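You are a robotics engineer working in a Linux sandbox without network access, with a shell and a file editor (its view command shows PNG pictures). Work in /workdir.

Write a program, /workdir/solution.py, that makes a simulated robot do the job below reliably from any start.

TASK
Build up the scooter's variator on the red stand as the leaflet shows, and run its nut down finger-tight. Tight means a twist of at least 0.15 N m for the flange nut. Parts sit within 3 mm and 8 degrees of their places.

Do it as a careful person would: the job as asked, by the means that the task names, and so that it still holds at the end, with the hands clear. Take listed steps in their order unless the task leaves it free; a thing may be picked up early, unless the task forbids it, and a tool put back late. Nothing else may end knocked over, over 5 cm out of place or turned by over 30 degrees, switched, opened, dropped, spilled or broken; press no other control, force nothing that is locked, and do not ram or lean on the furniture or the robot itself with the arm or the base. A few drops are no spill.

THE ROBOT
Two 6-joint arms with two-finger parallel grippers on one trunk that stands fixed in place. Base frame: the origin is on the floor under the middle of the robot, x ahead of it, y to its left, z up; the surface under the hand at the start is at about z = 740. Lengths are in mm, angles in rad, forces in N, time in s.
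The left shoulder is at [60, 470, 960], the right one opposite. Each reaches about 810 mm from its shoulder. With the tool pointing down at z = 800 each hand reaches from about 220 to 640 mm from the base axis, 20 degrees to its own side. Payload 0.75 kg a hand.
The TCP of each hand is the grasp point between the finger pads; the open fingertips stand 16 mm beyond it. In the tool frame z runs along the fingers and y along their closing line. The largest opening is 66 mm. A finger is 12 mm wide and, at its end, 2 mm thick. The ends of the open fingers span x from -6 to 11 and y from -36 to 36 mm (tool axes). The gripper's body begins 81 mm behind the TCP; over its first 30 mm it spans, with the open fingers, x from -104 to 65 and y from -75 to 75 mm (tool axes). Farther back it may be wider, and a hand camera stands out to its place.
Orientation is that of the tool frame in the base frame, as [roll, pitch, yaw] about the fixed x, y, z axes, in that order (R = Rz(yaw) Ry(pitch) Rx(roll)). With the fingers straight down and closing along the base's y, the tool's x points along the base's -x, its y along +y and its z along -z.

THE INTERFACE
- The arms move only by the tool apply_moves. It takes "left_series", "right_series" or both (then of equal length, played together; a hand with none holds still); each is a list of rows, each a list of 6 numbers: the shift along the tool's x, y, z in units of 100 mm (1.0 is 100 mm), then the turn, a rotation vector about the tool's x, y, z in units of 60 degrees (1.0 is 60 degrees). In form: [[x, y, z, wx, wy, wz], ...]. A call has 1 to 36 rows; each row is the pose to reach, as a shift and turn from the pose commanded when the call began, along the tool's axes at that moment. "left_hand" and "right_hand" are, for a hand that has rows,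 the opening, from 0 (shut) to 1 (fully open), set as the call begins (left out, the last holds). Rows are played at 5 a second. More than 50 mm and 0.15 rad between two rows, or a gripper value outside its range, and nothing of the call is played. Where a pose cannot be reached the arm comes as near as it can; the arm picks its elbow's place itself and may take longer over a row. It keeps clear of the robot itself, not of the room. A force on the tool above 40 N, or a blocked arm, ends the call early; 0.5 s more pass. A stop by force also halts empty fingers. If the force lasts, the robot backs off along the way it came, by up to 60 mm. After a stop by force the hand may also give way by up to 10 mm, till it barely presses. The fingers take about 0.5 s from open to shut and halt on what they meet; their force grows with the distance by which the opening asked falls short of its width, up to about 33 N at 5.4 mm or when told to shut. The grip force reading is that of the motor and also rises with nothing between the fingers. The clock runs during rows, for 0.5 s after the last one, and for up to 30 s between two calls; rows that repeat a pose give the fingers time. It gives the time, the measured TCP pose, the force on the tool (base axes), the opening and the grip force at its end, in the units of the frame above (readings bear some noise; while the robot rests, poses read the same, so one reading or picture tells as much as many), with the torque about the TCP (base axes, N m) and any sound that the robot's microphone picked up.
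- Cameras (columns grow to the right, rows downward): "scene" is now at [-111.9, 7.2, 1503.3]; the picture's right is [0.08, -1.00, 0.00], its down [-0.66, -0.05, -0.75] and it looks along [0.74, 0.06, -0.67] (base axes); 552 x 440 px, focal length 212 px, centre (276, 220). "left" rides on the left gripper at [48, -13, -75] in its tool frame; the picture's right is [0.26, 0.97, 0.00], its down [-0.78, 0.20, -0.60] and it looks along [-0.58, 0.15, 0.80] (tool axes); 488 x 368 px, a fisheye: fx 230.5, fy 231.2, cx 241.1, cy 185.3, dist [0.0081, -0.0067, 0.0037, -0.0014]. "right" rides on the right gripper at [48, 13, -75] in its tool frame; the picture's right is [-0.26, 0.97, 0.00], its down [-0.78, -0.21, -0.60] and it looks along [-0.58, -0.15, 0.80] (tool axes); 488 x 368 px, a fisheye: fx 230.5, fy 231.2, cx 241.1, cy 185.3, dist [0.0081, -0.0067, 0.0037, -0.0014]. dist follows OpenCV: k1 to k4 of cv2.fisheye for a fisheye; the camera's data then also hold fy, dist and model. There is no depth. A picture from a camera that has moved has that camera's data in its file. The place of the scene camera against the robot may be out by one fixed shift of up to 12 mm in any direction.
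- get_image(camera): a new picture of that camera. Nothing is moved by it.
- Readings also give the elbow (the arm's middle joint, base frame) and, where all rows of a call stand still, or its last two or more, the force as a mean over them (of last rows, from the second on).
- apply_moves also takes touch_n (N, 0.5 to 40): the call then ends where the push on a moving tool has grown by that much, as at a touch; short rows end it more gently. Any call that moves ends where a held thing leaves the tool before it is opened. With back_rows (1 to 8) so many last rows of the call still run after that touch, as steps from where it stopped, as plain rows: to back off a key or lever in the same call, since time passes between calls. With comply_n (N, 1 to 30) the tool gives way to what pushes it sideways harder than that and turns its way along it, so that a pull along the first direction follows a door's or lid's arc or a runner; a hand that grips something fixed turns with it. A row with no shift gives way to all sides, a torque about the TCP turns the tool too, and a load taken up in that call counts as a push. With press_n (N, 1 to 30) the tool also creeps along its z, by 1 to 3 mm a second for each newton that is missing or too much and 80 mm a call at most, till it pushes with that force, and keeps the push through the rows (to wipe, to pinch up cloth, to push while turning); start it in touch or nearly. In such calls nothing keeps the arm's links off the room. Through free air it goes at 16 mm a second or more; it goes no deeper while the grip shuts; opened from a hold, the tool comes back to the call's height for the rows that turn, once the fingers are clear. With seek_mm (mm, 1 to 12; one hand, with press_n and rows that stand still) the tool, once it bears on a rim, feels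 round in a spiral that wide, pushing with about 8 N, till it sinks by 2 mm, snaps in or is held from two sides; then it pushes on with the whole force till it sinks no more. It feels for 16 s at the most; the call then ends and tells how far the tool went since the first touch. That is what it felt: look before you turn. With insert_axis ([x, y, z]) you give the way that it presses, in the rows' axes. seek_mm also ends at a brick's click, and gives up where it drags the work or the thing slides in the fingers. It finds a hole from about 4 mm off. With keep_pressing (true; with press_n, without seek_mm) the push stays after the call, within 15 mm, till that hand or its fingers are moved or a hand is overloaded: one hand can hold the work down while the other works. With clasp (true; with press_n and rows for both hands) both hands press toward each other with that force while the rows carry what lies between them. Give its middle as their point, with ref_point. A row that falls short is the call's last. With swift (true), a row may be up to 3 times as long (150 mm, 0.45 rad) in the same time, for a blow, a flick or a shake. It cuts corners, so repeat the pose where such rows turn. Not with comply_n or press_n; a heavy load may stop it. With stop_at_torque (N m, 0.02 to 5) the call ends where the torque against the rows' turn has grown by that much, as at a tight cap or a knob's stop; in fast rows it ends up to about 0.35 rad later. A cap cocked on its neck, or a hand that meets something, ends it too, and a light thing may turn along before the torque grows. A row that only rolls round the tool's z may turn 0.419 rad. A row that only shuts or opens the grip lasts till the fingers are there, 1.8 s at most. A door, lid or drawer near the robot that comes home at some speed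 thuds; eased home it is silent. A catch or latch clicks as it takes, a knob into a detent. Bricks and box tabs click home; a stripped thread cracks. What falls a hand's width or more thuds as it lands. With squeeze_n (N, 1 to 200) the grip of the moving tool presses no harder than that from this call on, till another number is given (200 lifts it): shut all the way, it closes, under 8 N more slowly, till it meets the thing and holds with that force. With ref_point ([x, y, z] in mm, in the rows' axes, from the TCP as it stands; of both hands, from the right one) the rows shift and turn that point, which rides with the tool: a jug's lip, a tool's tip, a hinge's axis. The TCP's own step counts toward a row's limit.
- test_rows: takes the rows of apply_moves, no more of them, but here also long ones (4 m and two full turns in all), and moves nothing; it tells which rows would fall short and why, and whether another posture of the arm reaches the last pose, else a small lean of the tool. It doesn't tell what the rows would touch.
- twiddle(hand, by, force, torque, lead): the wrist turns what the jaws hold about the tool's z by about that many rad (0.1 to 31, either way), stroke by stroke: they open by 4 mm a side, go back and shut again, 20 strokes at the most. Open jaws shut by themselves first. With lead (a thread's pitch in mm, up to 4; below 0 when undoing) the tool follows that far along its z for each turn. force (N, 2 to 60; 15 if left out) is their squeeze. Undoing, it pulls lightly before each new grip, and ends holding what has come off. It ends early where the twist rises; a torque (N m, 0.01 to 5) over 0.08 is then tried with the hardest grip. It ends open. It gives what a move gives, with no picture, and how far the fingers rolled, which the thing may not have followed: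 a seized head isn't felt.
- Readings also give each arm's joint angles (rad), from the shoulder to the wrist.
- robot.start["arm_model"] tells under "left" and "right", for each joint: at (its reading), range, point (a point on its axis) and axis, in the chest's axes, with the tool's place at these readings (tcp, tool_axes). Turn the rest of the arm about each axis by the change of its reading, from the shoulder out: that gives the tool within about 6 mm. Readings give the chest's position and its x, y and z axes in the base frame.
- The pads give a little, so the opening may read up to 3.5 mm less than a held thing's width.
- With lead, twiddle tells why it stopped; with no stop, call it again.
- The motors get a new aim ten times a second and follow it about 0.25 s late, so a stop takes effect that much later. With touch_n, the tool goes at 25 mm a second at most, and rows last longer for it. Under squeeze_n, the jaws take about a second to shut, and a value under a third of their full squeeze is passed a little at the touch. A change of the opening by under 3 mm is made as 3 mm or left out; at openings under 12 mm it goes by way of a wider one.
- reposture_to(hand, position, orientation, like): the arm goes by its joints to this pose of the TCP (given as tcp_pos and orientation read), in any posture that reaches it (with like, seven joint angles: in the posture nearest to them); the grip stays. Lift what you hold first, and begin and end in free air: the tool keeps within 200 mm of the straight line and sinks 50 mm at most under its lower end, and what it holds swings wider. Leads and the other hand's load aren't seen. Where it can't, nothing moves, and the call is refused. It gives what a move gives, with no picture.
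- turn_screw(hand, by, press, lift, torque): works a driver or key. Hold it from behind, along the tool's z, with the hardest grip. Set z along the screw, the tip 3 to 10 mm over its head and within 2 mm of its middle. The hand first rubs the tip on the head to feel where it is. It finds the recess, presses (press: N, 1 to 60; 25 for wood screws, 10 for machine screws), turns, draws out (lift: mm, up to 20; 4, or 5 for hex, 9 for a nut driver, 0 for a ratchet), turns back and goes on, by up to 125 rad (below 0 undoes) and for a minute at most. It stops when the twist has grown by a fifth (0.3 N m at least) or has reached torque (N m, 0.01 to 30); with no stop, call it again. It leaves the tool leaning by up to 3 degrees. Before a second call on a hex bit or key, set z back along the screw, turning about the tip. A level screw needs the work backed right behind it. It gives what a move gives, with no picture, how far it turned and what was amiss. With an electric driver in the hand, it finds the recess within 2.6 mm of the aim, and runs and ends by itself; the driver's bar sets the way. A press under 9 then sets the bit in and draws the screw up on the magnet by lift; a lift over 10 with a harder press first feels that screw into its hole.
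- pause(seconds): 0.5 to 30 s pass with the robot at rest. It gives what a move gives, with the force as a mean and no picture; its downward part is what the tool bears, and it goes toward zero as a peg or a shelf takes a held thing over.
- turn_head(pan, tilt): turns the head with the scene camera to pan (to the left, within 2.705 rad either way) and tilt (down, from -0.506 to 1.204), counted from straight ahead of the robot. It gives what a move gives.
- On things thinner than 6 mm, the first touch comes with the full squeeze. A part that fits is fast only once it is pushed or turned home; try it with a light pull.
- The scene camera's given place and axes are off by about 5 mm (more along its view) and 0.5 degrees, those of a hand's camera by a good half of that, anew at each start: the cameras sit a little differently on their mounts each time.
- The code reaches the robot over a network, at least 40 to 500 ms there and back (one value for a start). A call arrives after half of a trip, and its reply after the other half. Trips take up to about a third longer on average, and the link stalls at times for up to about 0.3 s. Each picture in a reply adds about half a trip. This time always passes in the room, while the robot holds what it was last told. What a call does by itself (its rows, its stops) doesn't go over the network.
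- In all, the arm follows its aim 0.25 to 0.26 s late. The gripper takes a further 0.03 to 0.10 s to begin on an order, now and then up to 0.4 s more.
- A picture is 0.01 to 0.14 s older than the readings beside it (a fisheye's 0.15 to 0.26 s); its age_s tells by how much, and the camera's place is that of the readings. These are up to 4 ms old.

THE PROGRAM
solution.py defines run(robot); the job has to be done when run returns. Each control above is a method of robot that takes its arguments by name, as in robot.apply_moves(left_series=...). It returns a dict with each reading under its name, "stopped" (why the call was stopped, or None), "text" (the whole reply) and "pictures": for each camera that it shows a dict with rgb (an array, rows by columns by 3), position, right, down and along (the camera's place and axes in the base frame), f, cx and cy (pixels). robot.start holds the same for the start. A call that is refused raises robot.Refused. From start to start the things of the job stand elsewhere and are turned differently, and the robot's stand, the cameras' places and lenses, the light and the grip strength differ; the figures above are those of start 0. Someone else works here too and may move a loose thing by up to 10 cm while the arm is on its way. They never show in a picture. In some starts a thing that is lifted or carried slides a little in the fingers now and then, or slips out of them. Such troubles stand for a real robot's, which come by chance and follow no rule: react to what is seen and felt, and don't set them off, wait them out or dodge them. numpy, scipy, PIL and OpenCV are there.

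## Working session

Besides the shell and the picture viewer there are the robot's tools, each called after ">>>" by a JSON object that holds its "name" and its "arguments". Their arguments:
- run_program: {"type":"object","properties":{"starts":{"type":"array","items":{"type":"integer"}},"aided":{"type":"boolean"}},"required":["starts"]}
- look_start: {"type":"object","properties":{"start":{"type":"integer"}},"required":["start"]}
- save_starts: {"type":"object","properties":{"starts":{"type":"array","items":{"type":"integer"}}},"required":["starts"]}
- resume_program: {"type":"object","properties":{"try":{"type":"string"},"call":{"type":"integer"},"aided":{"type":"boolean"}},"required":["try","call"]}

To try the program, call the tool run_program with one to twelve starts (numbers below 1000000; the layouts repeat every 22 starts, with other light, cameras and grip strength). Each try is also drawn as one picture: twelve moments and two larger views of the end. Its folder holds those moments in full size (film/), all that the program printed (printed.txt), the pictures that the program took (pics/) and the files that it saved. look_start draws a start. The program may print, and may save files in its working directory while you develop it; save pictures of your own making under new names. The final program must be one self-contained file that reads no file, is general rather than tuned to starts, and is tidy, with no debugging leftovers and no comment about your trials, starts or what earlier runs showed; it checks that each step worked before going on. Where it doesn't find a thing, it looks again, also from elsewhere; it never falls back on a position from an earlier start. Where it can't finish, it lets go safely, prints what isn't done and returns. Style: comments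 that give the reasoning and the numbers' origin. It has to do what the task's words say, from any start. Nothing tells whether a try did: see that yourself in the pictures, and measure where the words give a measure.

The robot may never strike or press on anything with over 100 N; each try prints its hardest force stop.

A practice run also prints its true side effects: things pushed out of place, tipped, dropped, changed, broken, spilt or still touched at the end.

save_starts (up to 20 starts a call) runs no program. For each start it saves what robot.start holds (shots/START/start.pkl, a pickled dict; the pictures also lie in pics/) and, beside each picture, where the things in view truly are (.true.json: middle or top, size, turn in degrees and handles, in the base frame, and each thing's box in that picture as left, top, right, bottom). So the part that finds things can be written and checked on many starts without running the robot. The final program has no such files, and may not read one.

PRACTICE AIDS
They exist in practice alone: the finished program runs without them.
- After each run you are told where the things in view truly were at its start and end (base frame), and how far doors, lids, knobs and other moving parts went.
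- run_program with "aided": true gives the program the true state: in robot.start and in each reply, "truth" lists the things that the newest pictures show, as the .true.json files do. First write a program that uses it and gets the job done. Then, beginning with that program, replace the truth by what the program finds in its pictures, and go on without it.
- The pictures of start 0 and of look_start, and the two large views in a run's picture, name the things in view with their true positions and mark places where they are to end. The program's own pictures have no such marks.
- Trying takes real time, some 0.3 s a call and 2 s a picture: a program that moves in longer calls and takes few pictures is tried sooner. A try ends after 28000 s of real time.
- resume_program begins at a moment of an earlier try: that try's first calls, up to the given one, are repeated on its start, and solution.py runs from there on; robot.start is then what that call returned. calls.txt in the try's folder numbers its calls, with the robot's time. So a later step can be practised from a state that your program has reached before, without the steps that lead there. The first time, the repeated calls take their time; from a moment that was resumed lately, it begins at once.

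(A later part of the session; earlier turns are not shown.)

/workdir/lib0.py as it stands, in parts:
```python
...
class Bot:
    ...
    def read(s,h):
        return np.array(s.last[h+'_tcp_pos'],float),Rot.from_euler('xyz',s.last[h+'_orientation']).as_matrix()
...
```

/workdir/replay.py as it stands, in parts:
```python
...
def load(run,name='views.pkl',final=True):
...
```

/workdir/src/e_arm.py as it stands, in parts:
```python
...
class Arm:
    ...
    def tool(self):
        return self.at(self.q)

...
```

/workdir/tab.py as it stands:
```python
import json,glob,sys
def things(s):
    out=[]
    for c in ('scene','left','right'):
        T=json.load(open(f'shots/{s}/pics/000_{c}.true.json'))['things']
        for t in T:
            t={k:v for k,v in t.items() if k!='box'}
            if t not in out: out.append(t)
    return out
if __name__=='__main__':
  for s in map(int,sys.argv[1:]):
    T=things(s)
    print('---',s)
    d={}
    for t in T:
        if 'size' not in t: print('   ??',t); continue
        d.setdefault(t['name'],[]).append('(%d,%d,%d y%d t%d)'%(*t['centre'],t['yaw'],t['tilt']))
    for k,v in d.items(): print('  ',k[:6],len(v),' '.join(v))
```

View /tmp/m.png

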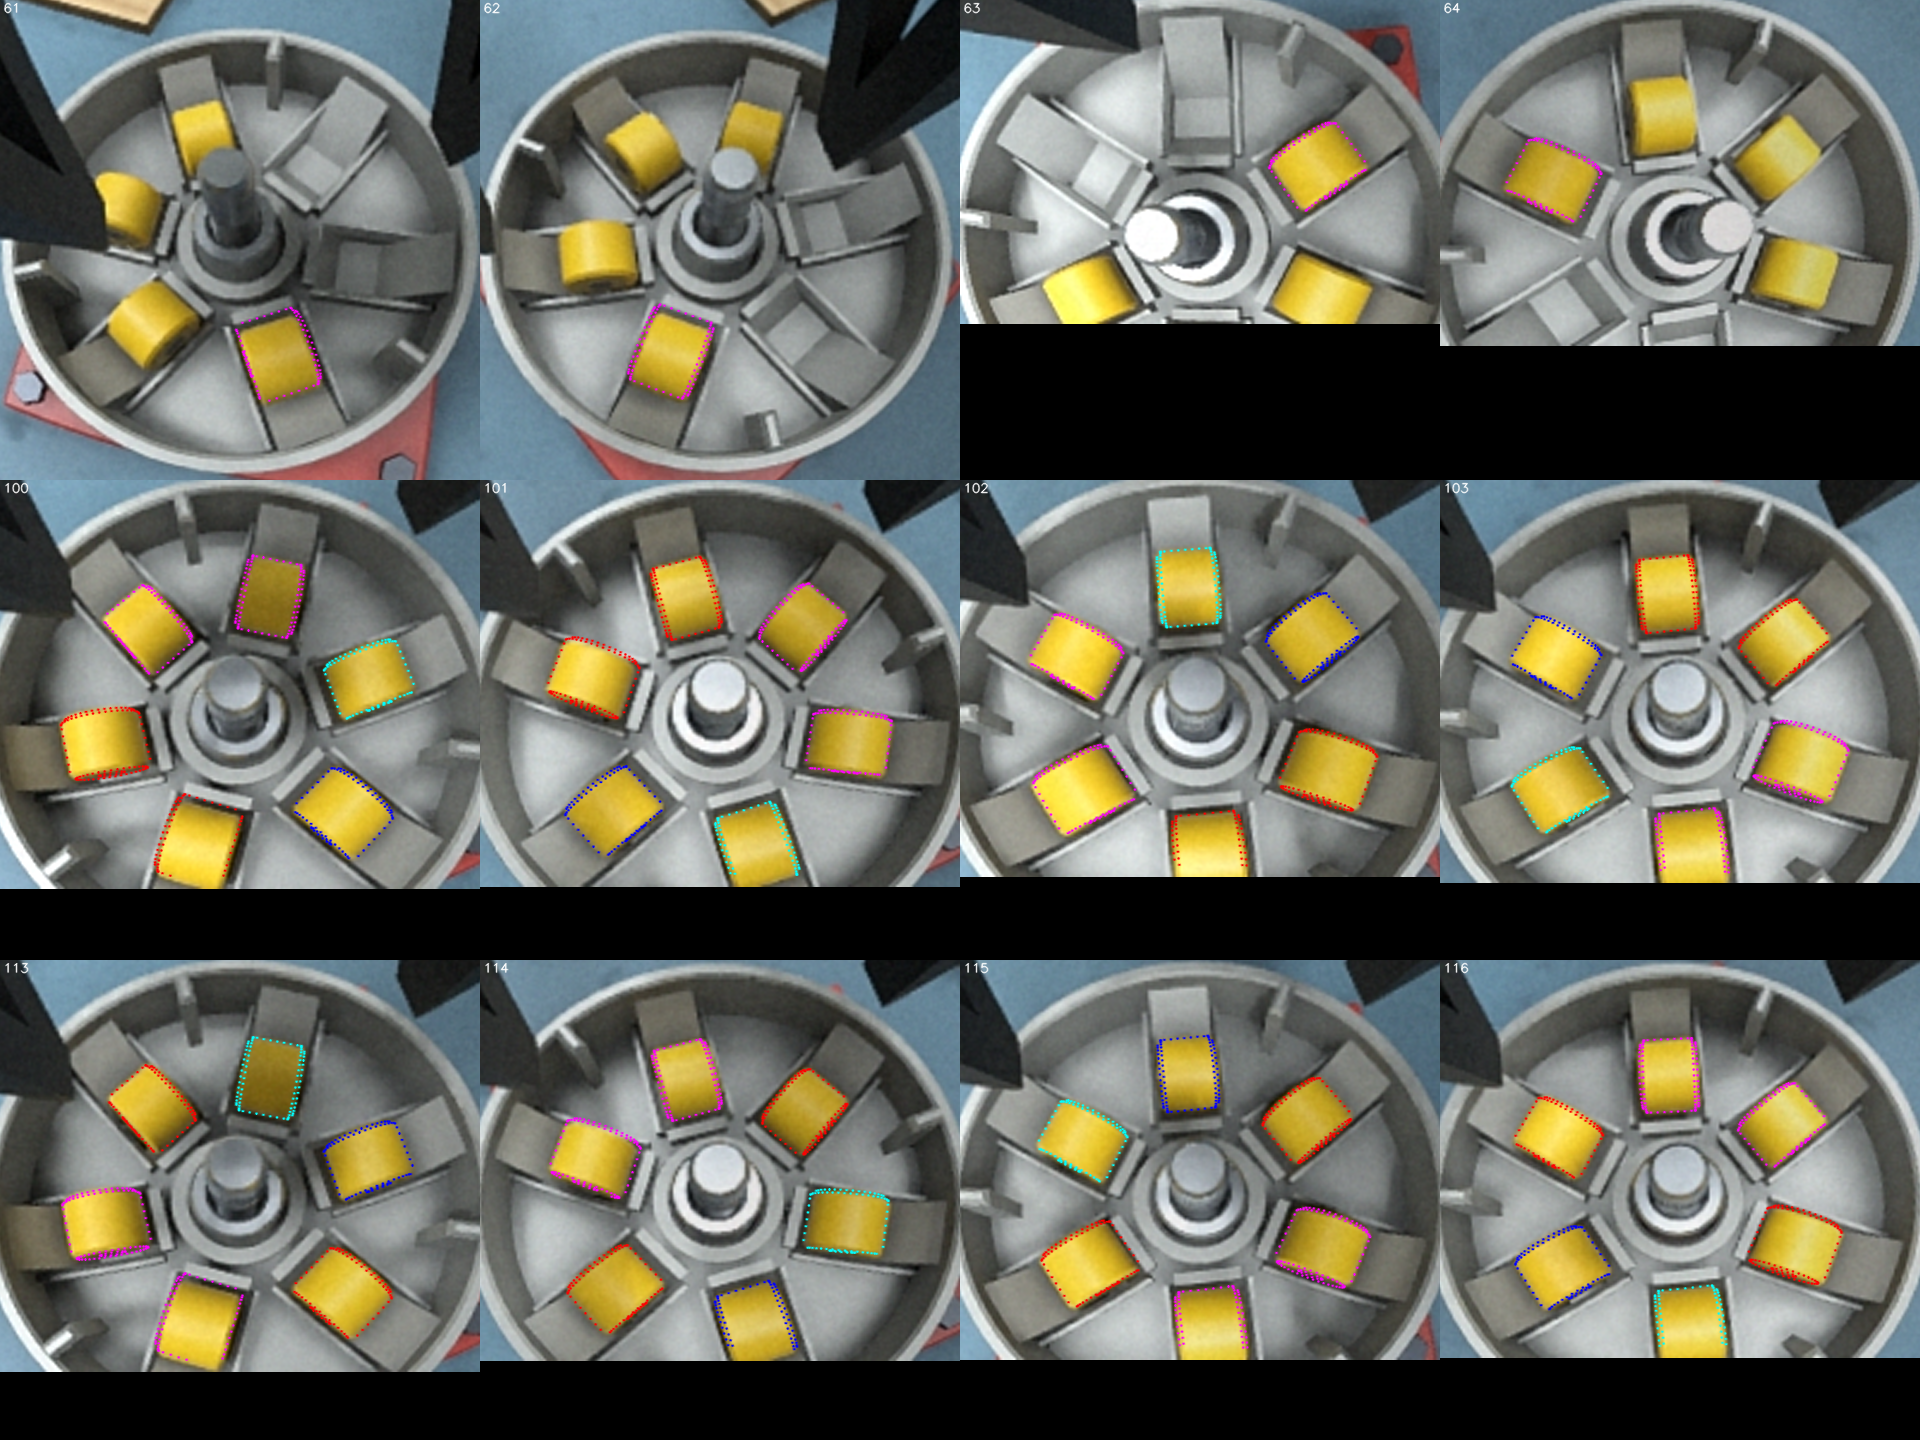

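```bash
cd /workdir; tail -45 runs/023_start90/printed.txt | grep -A1 "stand in" | grep -v "^--" | cut -c1-150; tail -75 runs/023_start90/calls.txt | cut -c1-200 | head -40; cat > t37.py <<'EOF'
exec(open('/workdir/replay.py').read())
arms,V=load('023_start90')
for v in V[166:]:
    T=v.truth['things'] if isinstance(v.truth,dict) else v.truth
    print(v.index,[(t['name'][:6],t['centre'],t['yaw']) for t in T if t['name'][:4] in('vari','flan')],v.tool[:3,3],np.round(v.read,2), v.tool[:3,2])
EOF
python3 t37.py
```

```text
  stand in 168 right 0.92 216 (-0.2 0.2 -0.1 | -0.0 0.0 -0.4)
  feel (0, 0) over (-0.6 -0.3 20.7 | -0.2 -0.1 -0.3) then (0.9 -0.9 9.9 | -0.1 -0.2 -0.4) top 17.5 [-2.6, -4.4, 6.6]
  stand in 169 right 0.88 193 (-0.1 -0.5 0.3 | 0.1 -0.1 -0.1)
  nut 0.67 [0.3 0.5 80.8 | z 0.00 0.01 1.00 yaw 71.3]
  stand in 170 right 0.91 195 (-0.0 -0.6 0.4 | 0.0 0.0 -0.1)
  nut 0.75 [0.3 0.5 79.9 | z -0.00 0.01 1.00 yaw 69.5]
  stand in 171 right 0.89 190 (-0.2 -0.7 0.4 | -0.0 -0.1 -0.1)
  nut 0.75 [0.4 0.5 79.1 | z -0.00 0.01 1.00 yaw 69.0]
  stand in 172 right 0.91 184 (-0.1 -0.5 0.4 | -0.0 -0.0 -0.1)
  nut 0.76 [0.3 0.3 77.7 | z -0.00 0.01 1.00 yaw 69.1]
  stand in 173 right 0.91 180 (-0.2 -0.8 0.3 | 0.1 0.1 0.0)
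  nut 0.72 [0.2 0.4 76.6 | z 0.00 0.01 1.00 yaw 69.8]
  stand in 174 right 0.93 178 (-1.2 -3.2 0.5 | 0.0 -0.0 -0.6)
  nut 0.71 [0.2 0.4 75.2 | z 0.00 0.00 1.00 yaw 69.8]
  stand in 175 right 0.42 173 (-0.3 -0.6 -1.0 | 0.2 0.1 0.4)
  nut 0.41 [-0.3 -0.5 81.2 | z 0.01 0.01 1.00 yaw 68.9]
  stand in 176 right 0.89 250 (-1.1 -2.9 0.3 | -0.0 -0.1 -0.7)
  nut 0.81 [0.0 -0.4 73.7 | z -0.01 -0.01 1.00 yaw -109.3]
  stand in 177 right 0.87 236 (-1.2 -2.7 -0.0 | 0.4 0.2 -0.1)
  nut 0.72 [0.0 -0.2 73.6 | z 0.00 -0.01 1.00 yaw -75.9]
  stand in 178 right 0.86 203 (-1.2 -3.2 0.1 | 0.2 -0.1 -0.4)
  nut 0.61 [0.5 -0.2 73.8 | z -0.00 0.00 1.00 yaw -15.5]
603 1499.8 s apply_moves
604 1501.3 s apply_moves
605 1508.8 s apply_moves
606 1515.1 s apply_moves
607 1516.2 s reposture_to
608 1517.7 s apply_moves
609 1518.2 s get_image
610 1523.6 s apply_moves
611 1528.9 s apply_moves
612 1530.6 s apply_moves
613 1531.9 s apply_moves
614 1533.5 s apply_moves
615 1540.0 s apply_moves
616 1546.0 s apply_moves
617 1547.1 s reposture_to
618 1548.6 s apply_moves
619 1549.1 s get_image
620 1554.5 s apply_moves
621 1559.8 s apply_moves
622 1561.5 s apply_moves
623 1563.0 s apply_moves
624 1569.6 s apply_moves
625 1576.5 s apply_moves
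626 1577.6 s reposture_to
627 1579.2 s apply_moves
628 1579.6 s get_image
629 1585.0 s apply_moves
630 1590.3 s apply_moves
631 1591.8 s apply_moves
632 1599.2 s apply_moves
633 1605.1 s apply_moves
634 1606.6 s apply_moves
635 1607.1 s get_image
636 1612.4 s apply_moves
637 1617.8 s apply_moves
638 1619.3 s apply_moves
639 1627.9 s apply_moves
640 1633.8 s apply_moves
641 1635.3 s apply_moves
642 1635.8 s get_image
166 [('variat', [345.0, -24.0, 781.0], 8.0), ('flange', [341.0, -269.0, 746.0], 179.0)] [ 336.55 -270.71  790.37] [ 0.64  0.32  2.15 -0.02  0.64 -0.31] [ 0.02  0.01 -1.  ]
167 [('variat', [345.0, -24.0, 781.0], 8.0), ('flange', [342.0, -266.0, 780.0], -180.0)] [ 338.65 -269.36  793.34] [ 0.64  0.32  2.15 -0.02  0.64 -0.3 ] [ 0.03  0.01 -1.  ]
168 [('variat', [345.0, -24.0, 781.0], 8.0), ('flange', [345.0, -25.0, 833.0], -172.0)] [343.2  -27.29 846.52] [ 1.02  0.73  1.18 -0.02  1.24 -0.07] [ 0.   -0.01 -1.  ]
169 [('variat', [345.0, -24.0, 781.0], 8.0), ('flange', [345.0, -24.0, 819.0], 19.0)] [344.47 -24.01 833.14] [ 1.01  0.74  1.2  -0.01  1.18  2.86] [ 0.01  0.01 -1.  ]
170 [('variat', [345.0, -24.0, 781.0], 8.0), ('flange', [345.0, -24.0, 818.0], 78.0)] [343.9  -28.13 833.47] [ 1.01  0.73  1.22 -0.01  1.18  2.87] [ 0.    0.01 -1.  ]
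171 [('variat', [345.0, -25.0, 781.0], 8.0), ('flange', [345.0, -25.0, 817.0], 137.0)] [344.23 -27.55 830.09] [ 1.01  0.73  1.23 -0.01  1.16  2.87] [ 0.01  0.02 -1.  ]
172 [('variat', [345.0, -25.0, 781.0], 8.0), ('flange', [345.0, -25.0, 816.0], -163.0)] [344.21 -28.74 829.96] [ 1.01  0.73  1.23 -0.02  1.17  2.88] [ 0.01  0.01 -1.  ]
173 [('variat', [345.0, -25.0, 781.0], 8.0), ('flange', [345.0, -25.0, 815.0], -102.0)] [343.78 -28.64 829.06] [ 1.01  0.74  1.21 -0.02  1.19  2.87] [ 0. -0. -1.]
174 [('variat', [344.0, -28.0, 781.0], 8.0), ('flange', [344.0, -28.0, 814.0], -42.0)] [342.49 -30.69 829.45] [ 1.01  0.74  1.22 -0.02  1.18  2.88] [ 0.   -0.01 -1.  ]
175 [('variat', [344.0, -29.0, 781.0], 8.0), ('flange', [344.0, -29.0, 813.0], 18.0)] [343.04 -32.18 830.03] [ 1.01  0.73  1.24 -0.02  1.17  2.87] [ 0.  0. -1.]
176 [('variat', [344.0, -29.0, 781.0], 8.0), ('flange', [344.0, -29.0, 813.0], -101.0)] [343.42 -29.57 832.91] [ 1.01  0.74  1.2  -0.02  1.2  -0.31] [-0.   -0.01 -1.  ]
177 [('variat', [344.0, -30.0, 781.0], 7.0), ('flange', [344.0, -30.0, 812.0], 173.0)] [342.52 -29.2  827.48] [ 1.01  0.73  1.23 -0.01  1.16 -0.86] [ 0.    0.01 -1.  ]
178 [('variat', [343.0, -31.0, 781.0], 8.0), ('flange', [343.0, -31.0, 812.0], 172.0)] [338.73 -31.35 826.64] [ 1.01  0.73  1.25 -0.02  1.16 -1.89] [-0. -0. -1.]
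```

```bash
cd /workdir; for s in $(seq 0 21); do python3 tab.py $s | tr '\n' ' ' | sed 's/  */ /g' | cut -c1-520; echo; done
```

```text
--- 0 variat 1 (459,47,781 y33 t0) steel 1 (611,372,768 y84 t0) ramp p 1 (465,-132,761 y72 t9) roller 5 (667,304,750 y-38 t52) (647,-162,759 y-118 t7) (485,-241,759 y159 t7) (547,168,759 y-88 t0) (563,-128,759 y19 t7) slide 3 (439,194,758 y127 t0) (546,206,758 y-161 t0) (481,294,758 y1 t0) flange 1 (412,-284,746 y170 t0) parts 2 (540,-185,748 y-90 t0) (540,265,748 y-90 t0) 

--- 1 variat 1 (532,47,781 y-90 t0) steel 1 (578,135,751 y4 t90) ramp p 1 (495,-105,763 y79 t0) roller 6 (509,236,759 y-96 t0) (503,-209,759 y24 t0) (568,310,759 y-170 t0) (660,-250,750 y85 t0) (417,356,747 y-37 t90) (611,-88,759 y103 t0) slide 3 (521,324,758 y120 t0) (567,227,758 y-44 t0) (527,393,746 y-144 t90) flange 1 (589,-271,755 y166 t0) parts 2 (525,-170,748 y-95 t0) (540,265,748 y-90 t0) 

--- 2 variat 1 (502,-59,781 y19 t0) steel 1 (554,81,768 y-152 t0) ramp p 1 (548,-308,761 y-79 t6) roller 6 (416,250,747 y97 t90) (514,-217,759 y171 t60) (496,96,759 y107 t0) (389,-213,747 y69 t90) (667,148,747 y-90 t90) (667,-333,747 y45 t90) slide 3 (500,246,758 y-5 t0) (445,150,758 y-57 t0) (563,174,758 y16 t0) flange 1 (659,-229,752 y143 t29) parts 2 (540,165,748 y-90 t0) (540,-285,748 y-90 t0) 

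--- 3 ?? {'name': 'duster', 'centre': [509.0, 507.0, 759.0], 'corners': [[424.0, 524.0, 752.0], [517.0, 402.0, 743.0], [613.0, 539.0, 768.0], [467.0, 583.0, 756.0]], 'top_z': 791.0, 'own_corners': [[434.0, 565.0, 769.0], [487.0, 512.0, 741.0], [467.0, 449.0, 741.0], [581.0, 580.0, 741.0]], 'lies_open': 0.28} variat 1 (495,29,781 y-96 t0) steel 1 (649,119,751 y0 t90) ramp p 1 (469,-146,762 y26 t9) roller 5 (546,175,759 y102 t7) (645,-192,759 y75 t7) (521,269,759 y101 t7) (570,-159,759 y126 t7) (598,-321,747 y-114 t9

--- 4 variat 1 (585,30,781 y-143 t0) steel 1 (589,301,768 y-103 t0) ramp p 1 (472,-161,762 y163 t9) roller 6 (609,262,759 y72 t2) (579,-247,759 y-91 t0) (555,395,747 y138 t90) (412,-349,750 y-65 t179) (525,263,759 y100 t0) (587,-111,759 y-108 t0) slide 3 (569,253,758 y-73 t0) (531,181,758 y-152 t0) (455,257,758 y84 t0) flange 1 (593,-189,755 y-147 t0) parts 2 (540,-185,748 y-90 t0) (541,265,748 y-92 t0) 

--- 5 ?? {'name': 'duster', 'centre': [509.0, 507.0, 759.0], 'corners': [[424.0, 524.0, 752.0], [517.0, 402.0, 743.0], [613.0, 539.0, 768.0], [467.0, 583.0, 756.0]], 'top_z': 791.0, 'own_corners': [[434.0, 565.0, 769.0], [487.0, 512.0, 741.0], [467.0, 449.0, 741.0], [581.0, 580.0, 741.0]], 'lies_open': 0.28} variat 1 (578,51,781 y152 t0) steel 1 (521,234,768 y49 t0) ramp p 1 (516,-135,763 y24 t0) roller 6 (550,357,759 y-83 t0) (441,-299,759 y165 t7) (642,333,759 y91 t0) (633,-221,759 y53 t7) (407,296,747 y61 t90) (

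--- 6 variat 1 (465,43,781 y95 t0) steel 1 (513,187,768 y100 t0) ramp p 1 (515,-100,762 y-176 t13) roller 6 (554,208,759 y-23 t0) (668,-263,747 y-74 t90) (679,355,747 y-132 t90) (513,-230,759 y-150 t0) (495,384,750 y170 t7) (626,-149,759 y179 t0) slide 2 (457,209,758 y102 t0) (596,375,758 y81 t0) flange 1 (614,-211,755 y24 t0) parts 2 (535,-183,748 y-91 t0) (540,265,748 y-90 t0) 

--- 7 ?? {'name': 'duster', 'centre': [509.0, 407.0, 759.0], 'corners': [[424.0, 424.0, 752.0], [517.0, 302.0, 743.0], [613.0, 439.0, 768.0], [467.0, 483.0, 756.0]], 'top_z': 791.0, 'own_corners': [[434.0, 465.0, 769.0], [487.0, 412.0, 741.0], [467.0, 349.0, 741.0], [581.0, 480.0, 741.0]], 'lies_open': 0.28} variat 1 (470,-85,781 y172 t0) steel 1 (492,138,768 y54 t0) ramp p 1 (540,-252,763 y179 t8) roller 6 (597,263,759 y31 t0) (637,-206,759 y-39 t7) (674,211,750 y-51 t0) (542,-348,759 y37 t7) (558,64,759 y49 t0) (

--- 8 ?? {'name': 'duster', 'centre': [559.0, 507.0, 759.0], 'corners': [[474.0, 524.0, 752.0], [567.0, 402.0, 743.0], [663.0, 539.0, 768.0], [517.0, 583.0, 756.0]], 'top_z': 791.0, 'own_corners': [[484.0, 565.0, 769.0], [537.0, 512.0, 741.0], [517.0, 449.0, 741.0], [631.0, 580.0, 741.0]], 'lies_open': 0.28} variat 1 (588,45,781 y174 t0) steel 1 (560,190,768 y-74 t0) ramp p 1 (659,-130,758 y52 t3) roller 6 (644,360,759 y-177 t7) (390,-247,750 y-175 t180) (606,174,759 y-170 t7) (623,-269,759 y172 t0) (654,172,759 y-

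--- 9 ?? {'name': 'duster', 'centre': [509.0, 557.0, 759.0], 'corners': [[424.0, 574.0, 752.0], [517.0, 452.0, 743.0], [613.0, 589.0, 768.0], [467.0, 633.0, 756.0]], 'top_z': 791.0, 'own_corners': [[434.0, 615.0, 769.0], [487.0, 562.0, 741.0], [467.0, 499.0, 741.0], [581.0, 630.0, 741.0]], 'lies_open': 0.28} variat 1 (534,74,781 y3 t0) steel 1 (655,277,768 y-151 t0) ramp p 1 (510,-100,763 y-90 t0) roller 5 (588,332,759 y-160 t7) (419,-93,747 y109 t90) (415,288,747 y-125 t90) (636,-231,759 y-141 t0) (435,-187,759 y-

--- 10 variat 1 (491,7,781 y-8 t0) steel 1 (474,221,768 y-17 t0) ramp p 1 (464,-177,761 y149 t9) roller 6 (473,109,759 y-63 t7) (561,-255,759 y-90 t0) (504,274,759 y77 t7) (637,-109,747 y23 t90) (647,263,759 y135 t7) (659,-276,750 y89 t0) slide 3 (525,181,758 y-76 t0) (432,289,758 y110 t0) (577,340,746 y35 t90) flange 1 (447,-320,755 y20 t0) parts 2 (540,-235,748 y-90 t0) (540,215,748 y-90 t0) 

--- 11 ?? {'name': 'duster', 'centre': [509.0, 457.0, 759.0], 'corners': [[424.0, 474.0, 752.0], [517.0, 353.0, 741.0], [613.0, 489.0, 768.0], [467.0, 533.0, 756.0]], 'top_z': 791.0, 'own_corners': [[434.0, 515.0, 769.0], [487.0, 462.0, 741.0], [467.0, 399.0, 741.0], [581.0, 530.0, 741.0]], 'lies_open': 0.28} variat 1 (560,-17,781 y-112 t0) steel 1 (511,164,768 y63 t0) ramp p 1 (492,-211,763 y-4 t0) roller 6 (604,226,759 y87 t5) (581,-247,759 y-32 t0) (660,304,747 y-114 t90) (623,-332,759 y33 t0) (452,55,750 y20 t1

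--- 12 ?? {'name': 'duster', 'centre': [509.0, 407.0, 759.0], 'corners': [[424.0, 424.0, 752.0], [516.0, 303.0, 743.0], [613.0, 439.0, 768.0], [467.0, 483.0, 756.0]], 'top_z': 791.0, 'own_corners': [[434.0, 466.0, 769.0], [487.0, 412.0, 741.0], [467.0, 349.0, 741.0], [581.0, 481.0, 741.0]], 'lies_open': 0.28} variat 1 (564,-68,781 y-23 t0) steel 1 (530,152,768 y-51 t0) ramp p 1 (534,-248,763 y-176 t0) roller 6 (540,233,759 y-14 t0) (536,-388,759 y95 t0) (574,78,759 y-38 t0) (659,-430,747 y36 t90) (609,300,747 y21 t

--- 13 variat 1 (538,78,781 y-94 t0) steel 1 (438,270,768 y-26 t0) ramp p 1 (520,-111,763 y168 t0) roller 5 (607,-250,759 y23 t7) (598,209,759 y128 t0) (609,-142,759 y-93 t3) (518,171,747 y-6 t90) (545,-213,759 y127 t7) slide 3 (637,188,746 y-91 t90) (619,416,758 y-168 t0) (513,319,758 y106 t0) flange 1 (424,-227,755 y-156 t0) parts 2 (540,315,748 y-90 t0) (534,-139,748 y-93 t0) 

--- 14 ?? {'name': 'duster', 'centre': [509.0, 507.0, 759.0], 'corners': [[424.0, 524.0, 752.0], [517.0, 402.0, 743.0], [613.0, 539.0, 768.0], [467.0, 583.0, 756.0]], 'top_z': 791.0, 'own_corners': [[434.0, 565.0, 769.0], [487.0, 512.0, 741.0], [467.0, 449.0, 741.0], [581.0, 580.0, 741.0]], 'lies_open': 0.28} variat 1 (563,30,781 y120 t0) steel 1 (636,199,768 y30 t0) ramp p 1 (511,-156,763 y-92 t0) roller 6 (649,392,747 y-10 t90) (625,-156,759 y52 t0) (473,327,759 y76 t0) (431,-248,759 y171 t0) (665,156,750 y-93 t7

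--- 15 variat 1 (534,-12,781 y-85 t0) steel 1 (496,214,768 y165 t0) ramp p 1 (450,-232,759 y159 t9) roller 6 (448,192,759 y-162 t0) (644,-146,759 y18 t7) (597,116,759 y-74 t0) (562,-230,759 y-22 t58) (579,303,759 y131 t0) (642,-285,759 y-33 t7) slide 3 (475,353,749 y-148 t180) (647,160,758 y88 t0) (539,271,758 y-18 t0) flange 1 (501,-117,752 y-22 t32) parts 2 (540,-235,748 y-90 t0) (540,215,748 y-90 t0) 

--- 16 variat 1 (505,-2,781 y166 t0) steel 1 (636,283,768 y-47 t0) ramp p 1 (426,-202,755 y117 t9) roller 6 (584,157,759 y59 t0) (639,-342,759 y-174 t7) (494,286,759 y-142 t0) (546,-339,759 y175 t7) (485,163,759 y-96 t0) (647,-294,759 y109 t7) slide 3 (552,218,758 y136 t0) (436,107,758 y148 t0) (512,222,758 y-14 t0) flange 1 (538,-262,755 y-27 t0) parts 2 (540,-235,748 y-90 t0) (540,215,748 y-90 t0) 

--- 17 variat 1 (530,109,781 y-96 t0) steel 1 (492,422,768 y45 t0) ramp p 1 (451,-70,758 y-157 t9) roller 6 (603,286,759 y-120 t0) (440,-209,759 y-117 t7) (600,211,759 y138 t0) (670,-184,747 y40 t90) (438,232,759 y-70 t0) (586,-241,759 y-171 t7) slide 3 (480,214,758 y-64 t0) (678,379,746 y-29 t90) (502,375,758 y-8 t0) flange 1 (520,-235,755 y56 t0) parts 2 (541,-138,748 y-93 t0) (540,315,748 y-90 t0) 

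--- 18 ?? {'name': 'duster', 'centre': [509.0, 507.0, 759.0], 'corners': [[424.0, 524.0, 752.0], [517.0, 402.0, 743.0], [613.0, 539.0, 768.0], [467.0, 583.0, 756.0]], 'top_z': 791.0, 'own_corners': [[434.0, 565.0, 769.0], [487.0, 512.0, 741.0], [467.0, 449.0, 741.0], [581.0, 580.0, 741.0]], 'lies_open': 0.28} variat 1 (591,33,781 y-124 t0) steel 1 (398,225,751 y88 t90) ramp p 1 (510,-150,763 y-90 t0) roller 6 (460,220,759 y-89 t0) (494,-269,759 y128 t0) (543,232,759 y-77 t0) (531,-286,759 y176 t0) (448,296,759 y25 

--- 19 ?? {'name': 'duster', 'centre': [509.0, 407.0, 759.0], 'corners': [[424.0, 424.0, 752.0], [517.0, 302.0, 743.0], [613.0, 439.0, 768.0], [467.0, 483.0, 756.0]], 'top_z': 791.0, 'own_corners': [[434.0, 465.0, 769.0], [487.0, 412.0, 741.0], [467.0, 349.0, 741.0], [581.0, 480.0, 741.0]], 'lies_open': 0.28} variat 1 (475,-76,781 y176 t0) steel 1 (536,66,768 y14 t0) ramp p 1 (467,-217,762 y176 t9) roller 6 (434,80,759 y-89 t7) (503,-371,759 y-112 t0) (627,191,759 y16 t7) (682,-346,747 y-70 t90) (641,264,759 y-116 

--- 20 variat 1 (586,15,781 y-99 t0) steel 1 (578,119,768 y49 t0) ramp p 1 (543,-193,763 y-44 t0) roller 6 (610,298,759 y-154 t0) (643,-120,759 y-178 t0) (558,313,759 y-47 t0) (580,-295,759 y29 t0) (546,272,759 y23 t0) (685,-183,759 y18 t0) slide 3 (470,165,750 y-165 t0) (619,226,758 y-170 t0) (566,202,758 y129 t0) flange 1 (577,-335,755 y-159 t0) parts 2 (590,215,748 y-90 t0) (589,-223,748 y-81 t0) 

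--- 21 variat 1 (476,44,781 y-179 t0) steel 1 (513,193,768 y-61 t0) ramp p 1 (484,-281,755 y-119 t0) roller 6 (445,310,759 y-163 t0) (547,-97,759 y124 t0) (482,375,759 y-117 t0) (597,-286,759 y-139 t0) (564,186,759 y-63 t0) (459,-47,747 y-151 t90) slide 3 (484,277,758 y177 t0) (621,138,750 y9 t90) (528,252,758 y130 t0) flange 1 (639,-255,755 y-84 t0) parts 1 (540,-185,748 y-90 t0) 
```

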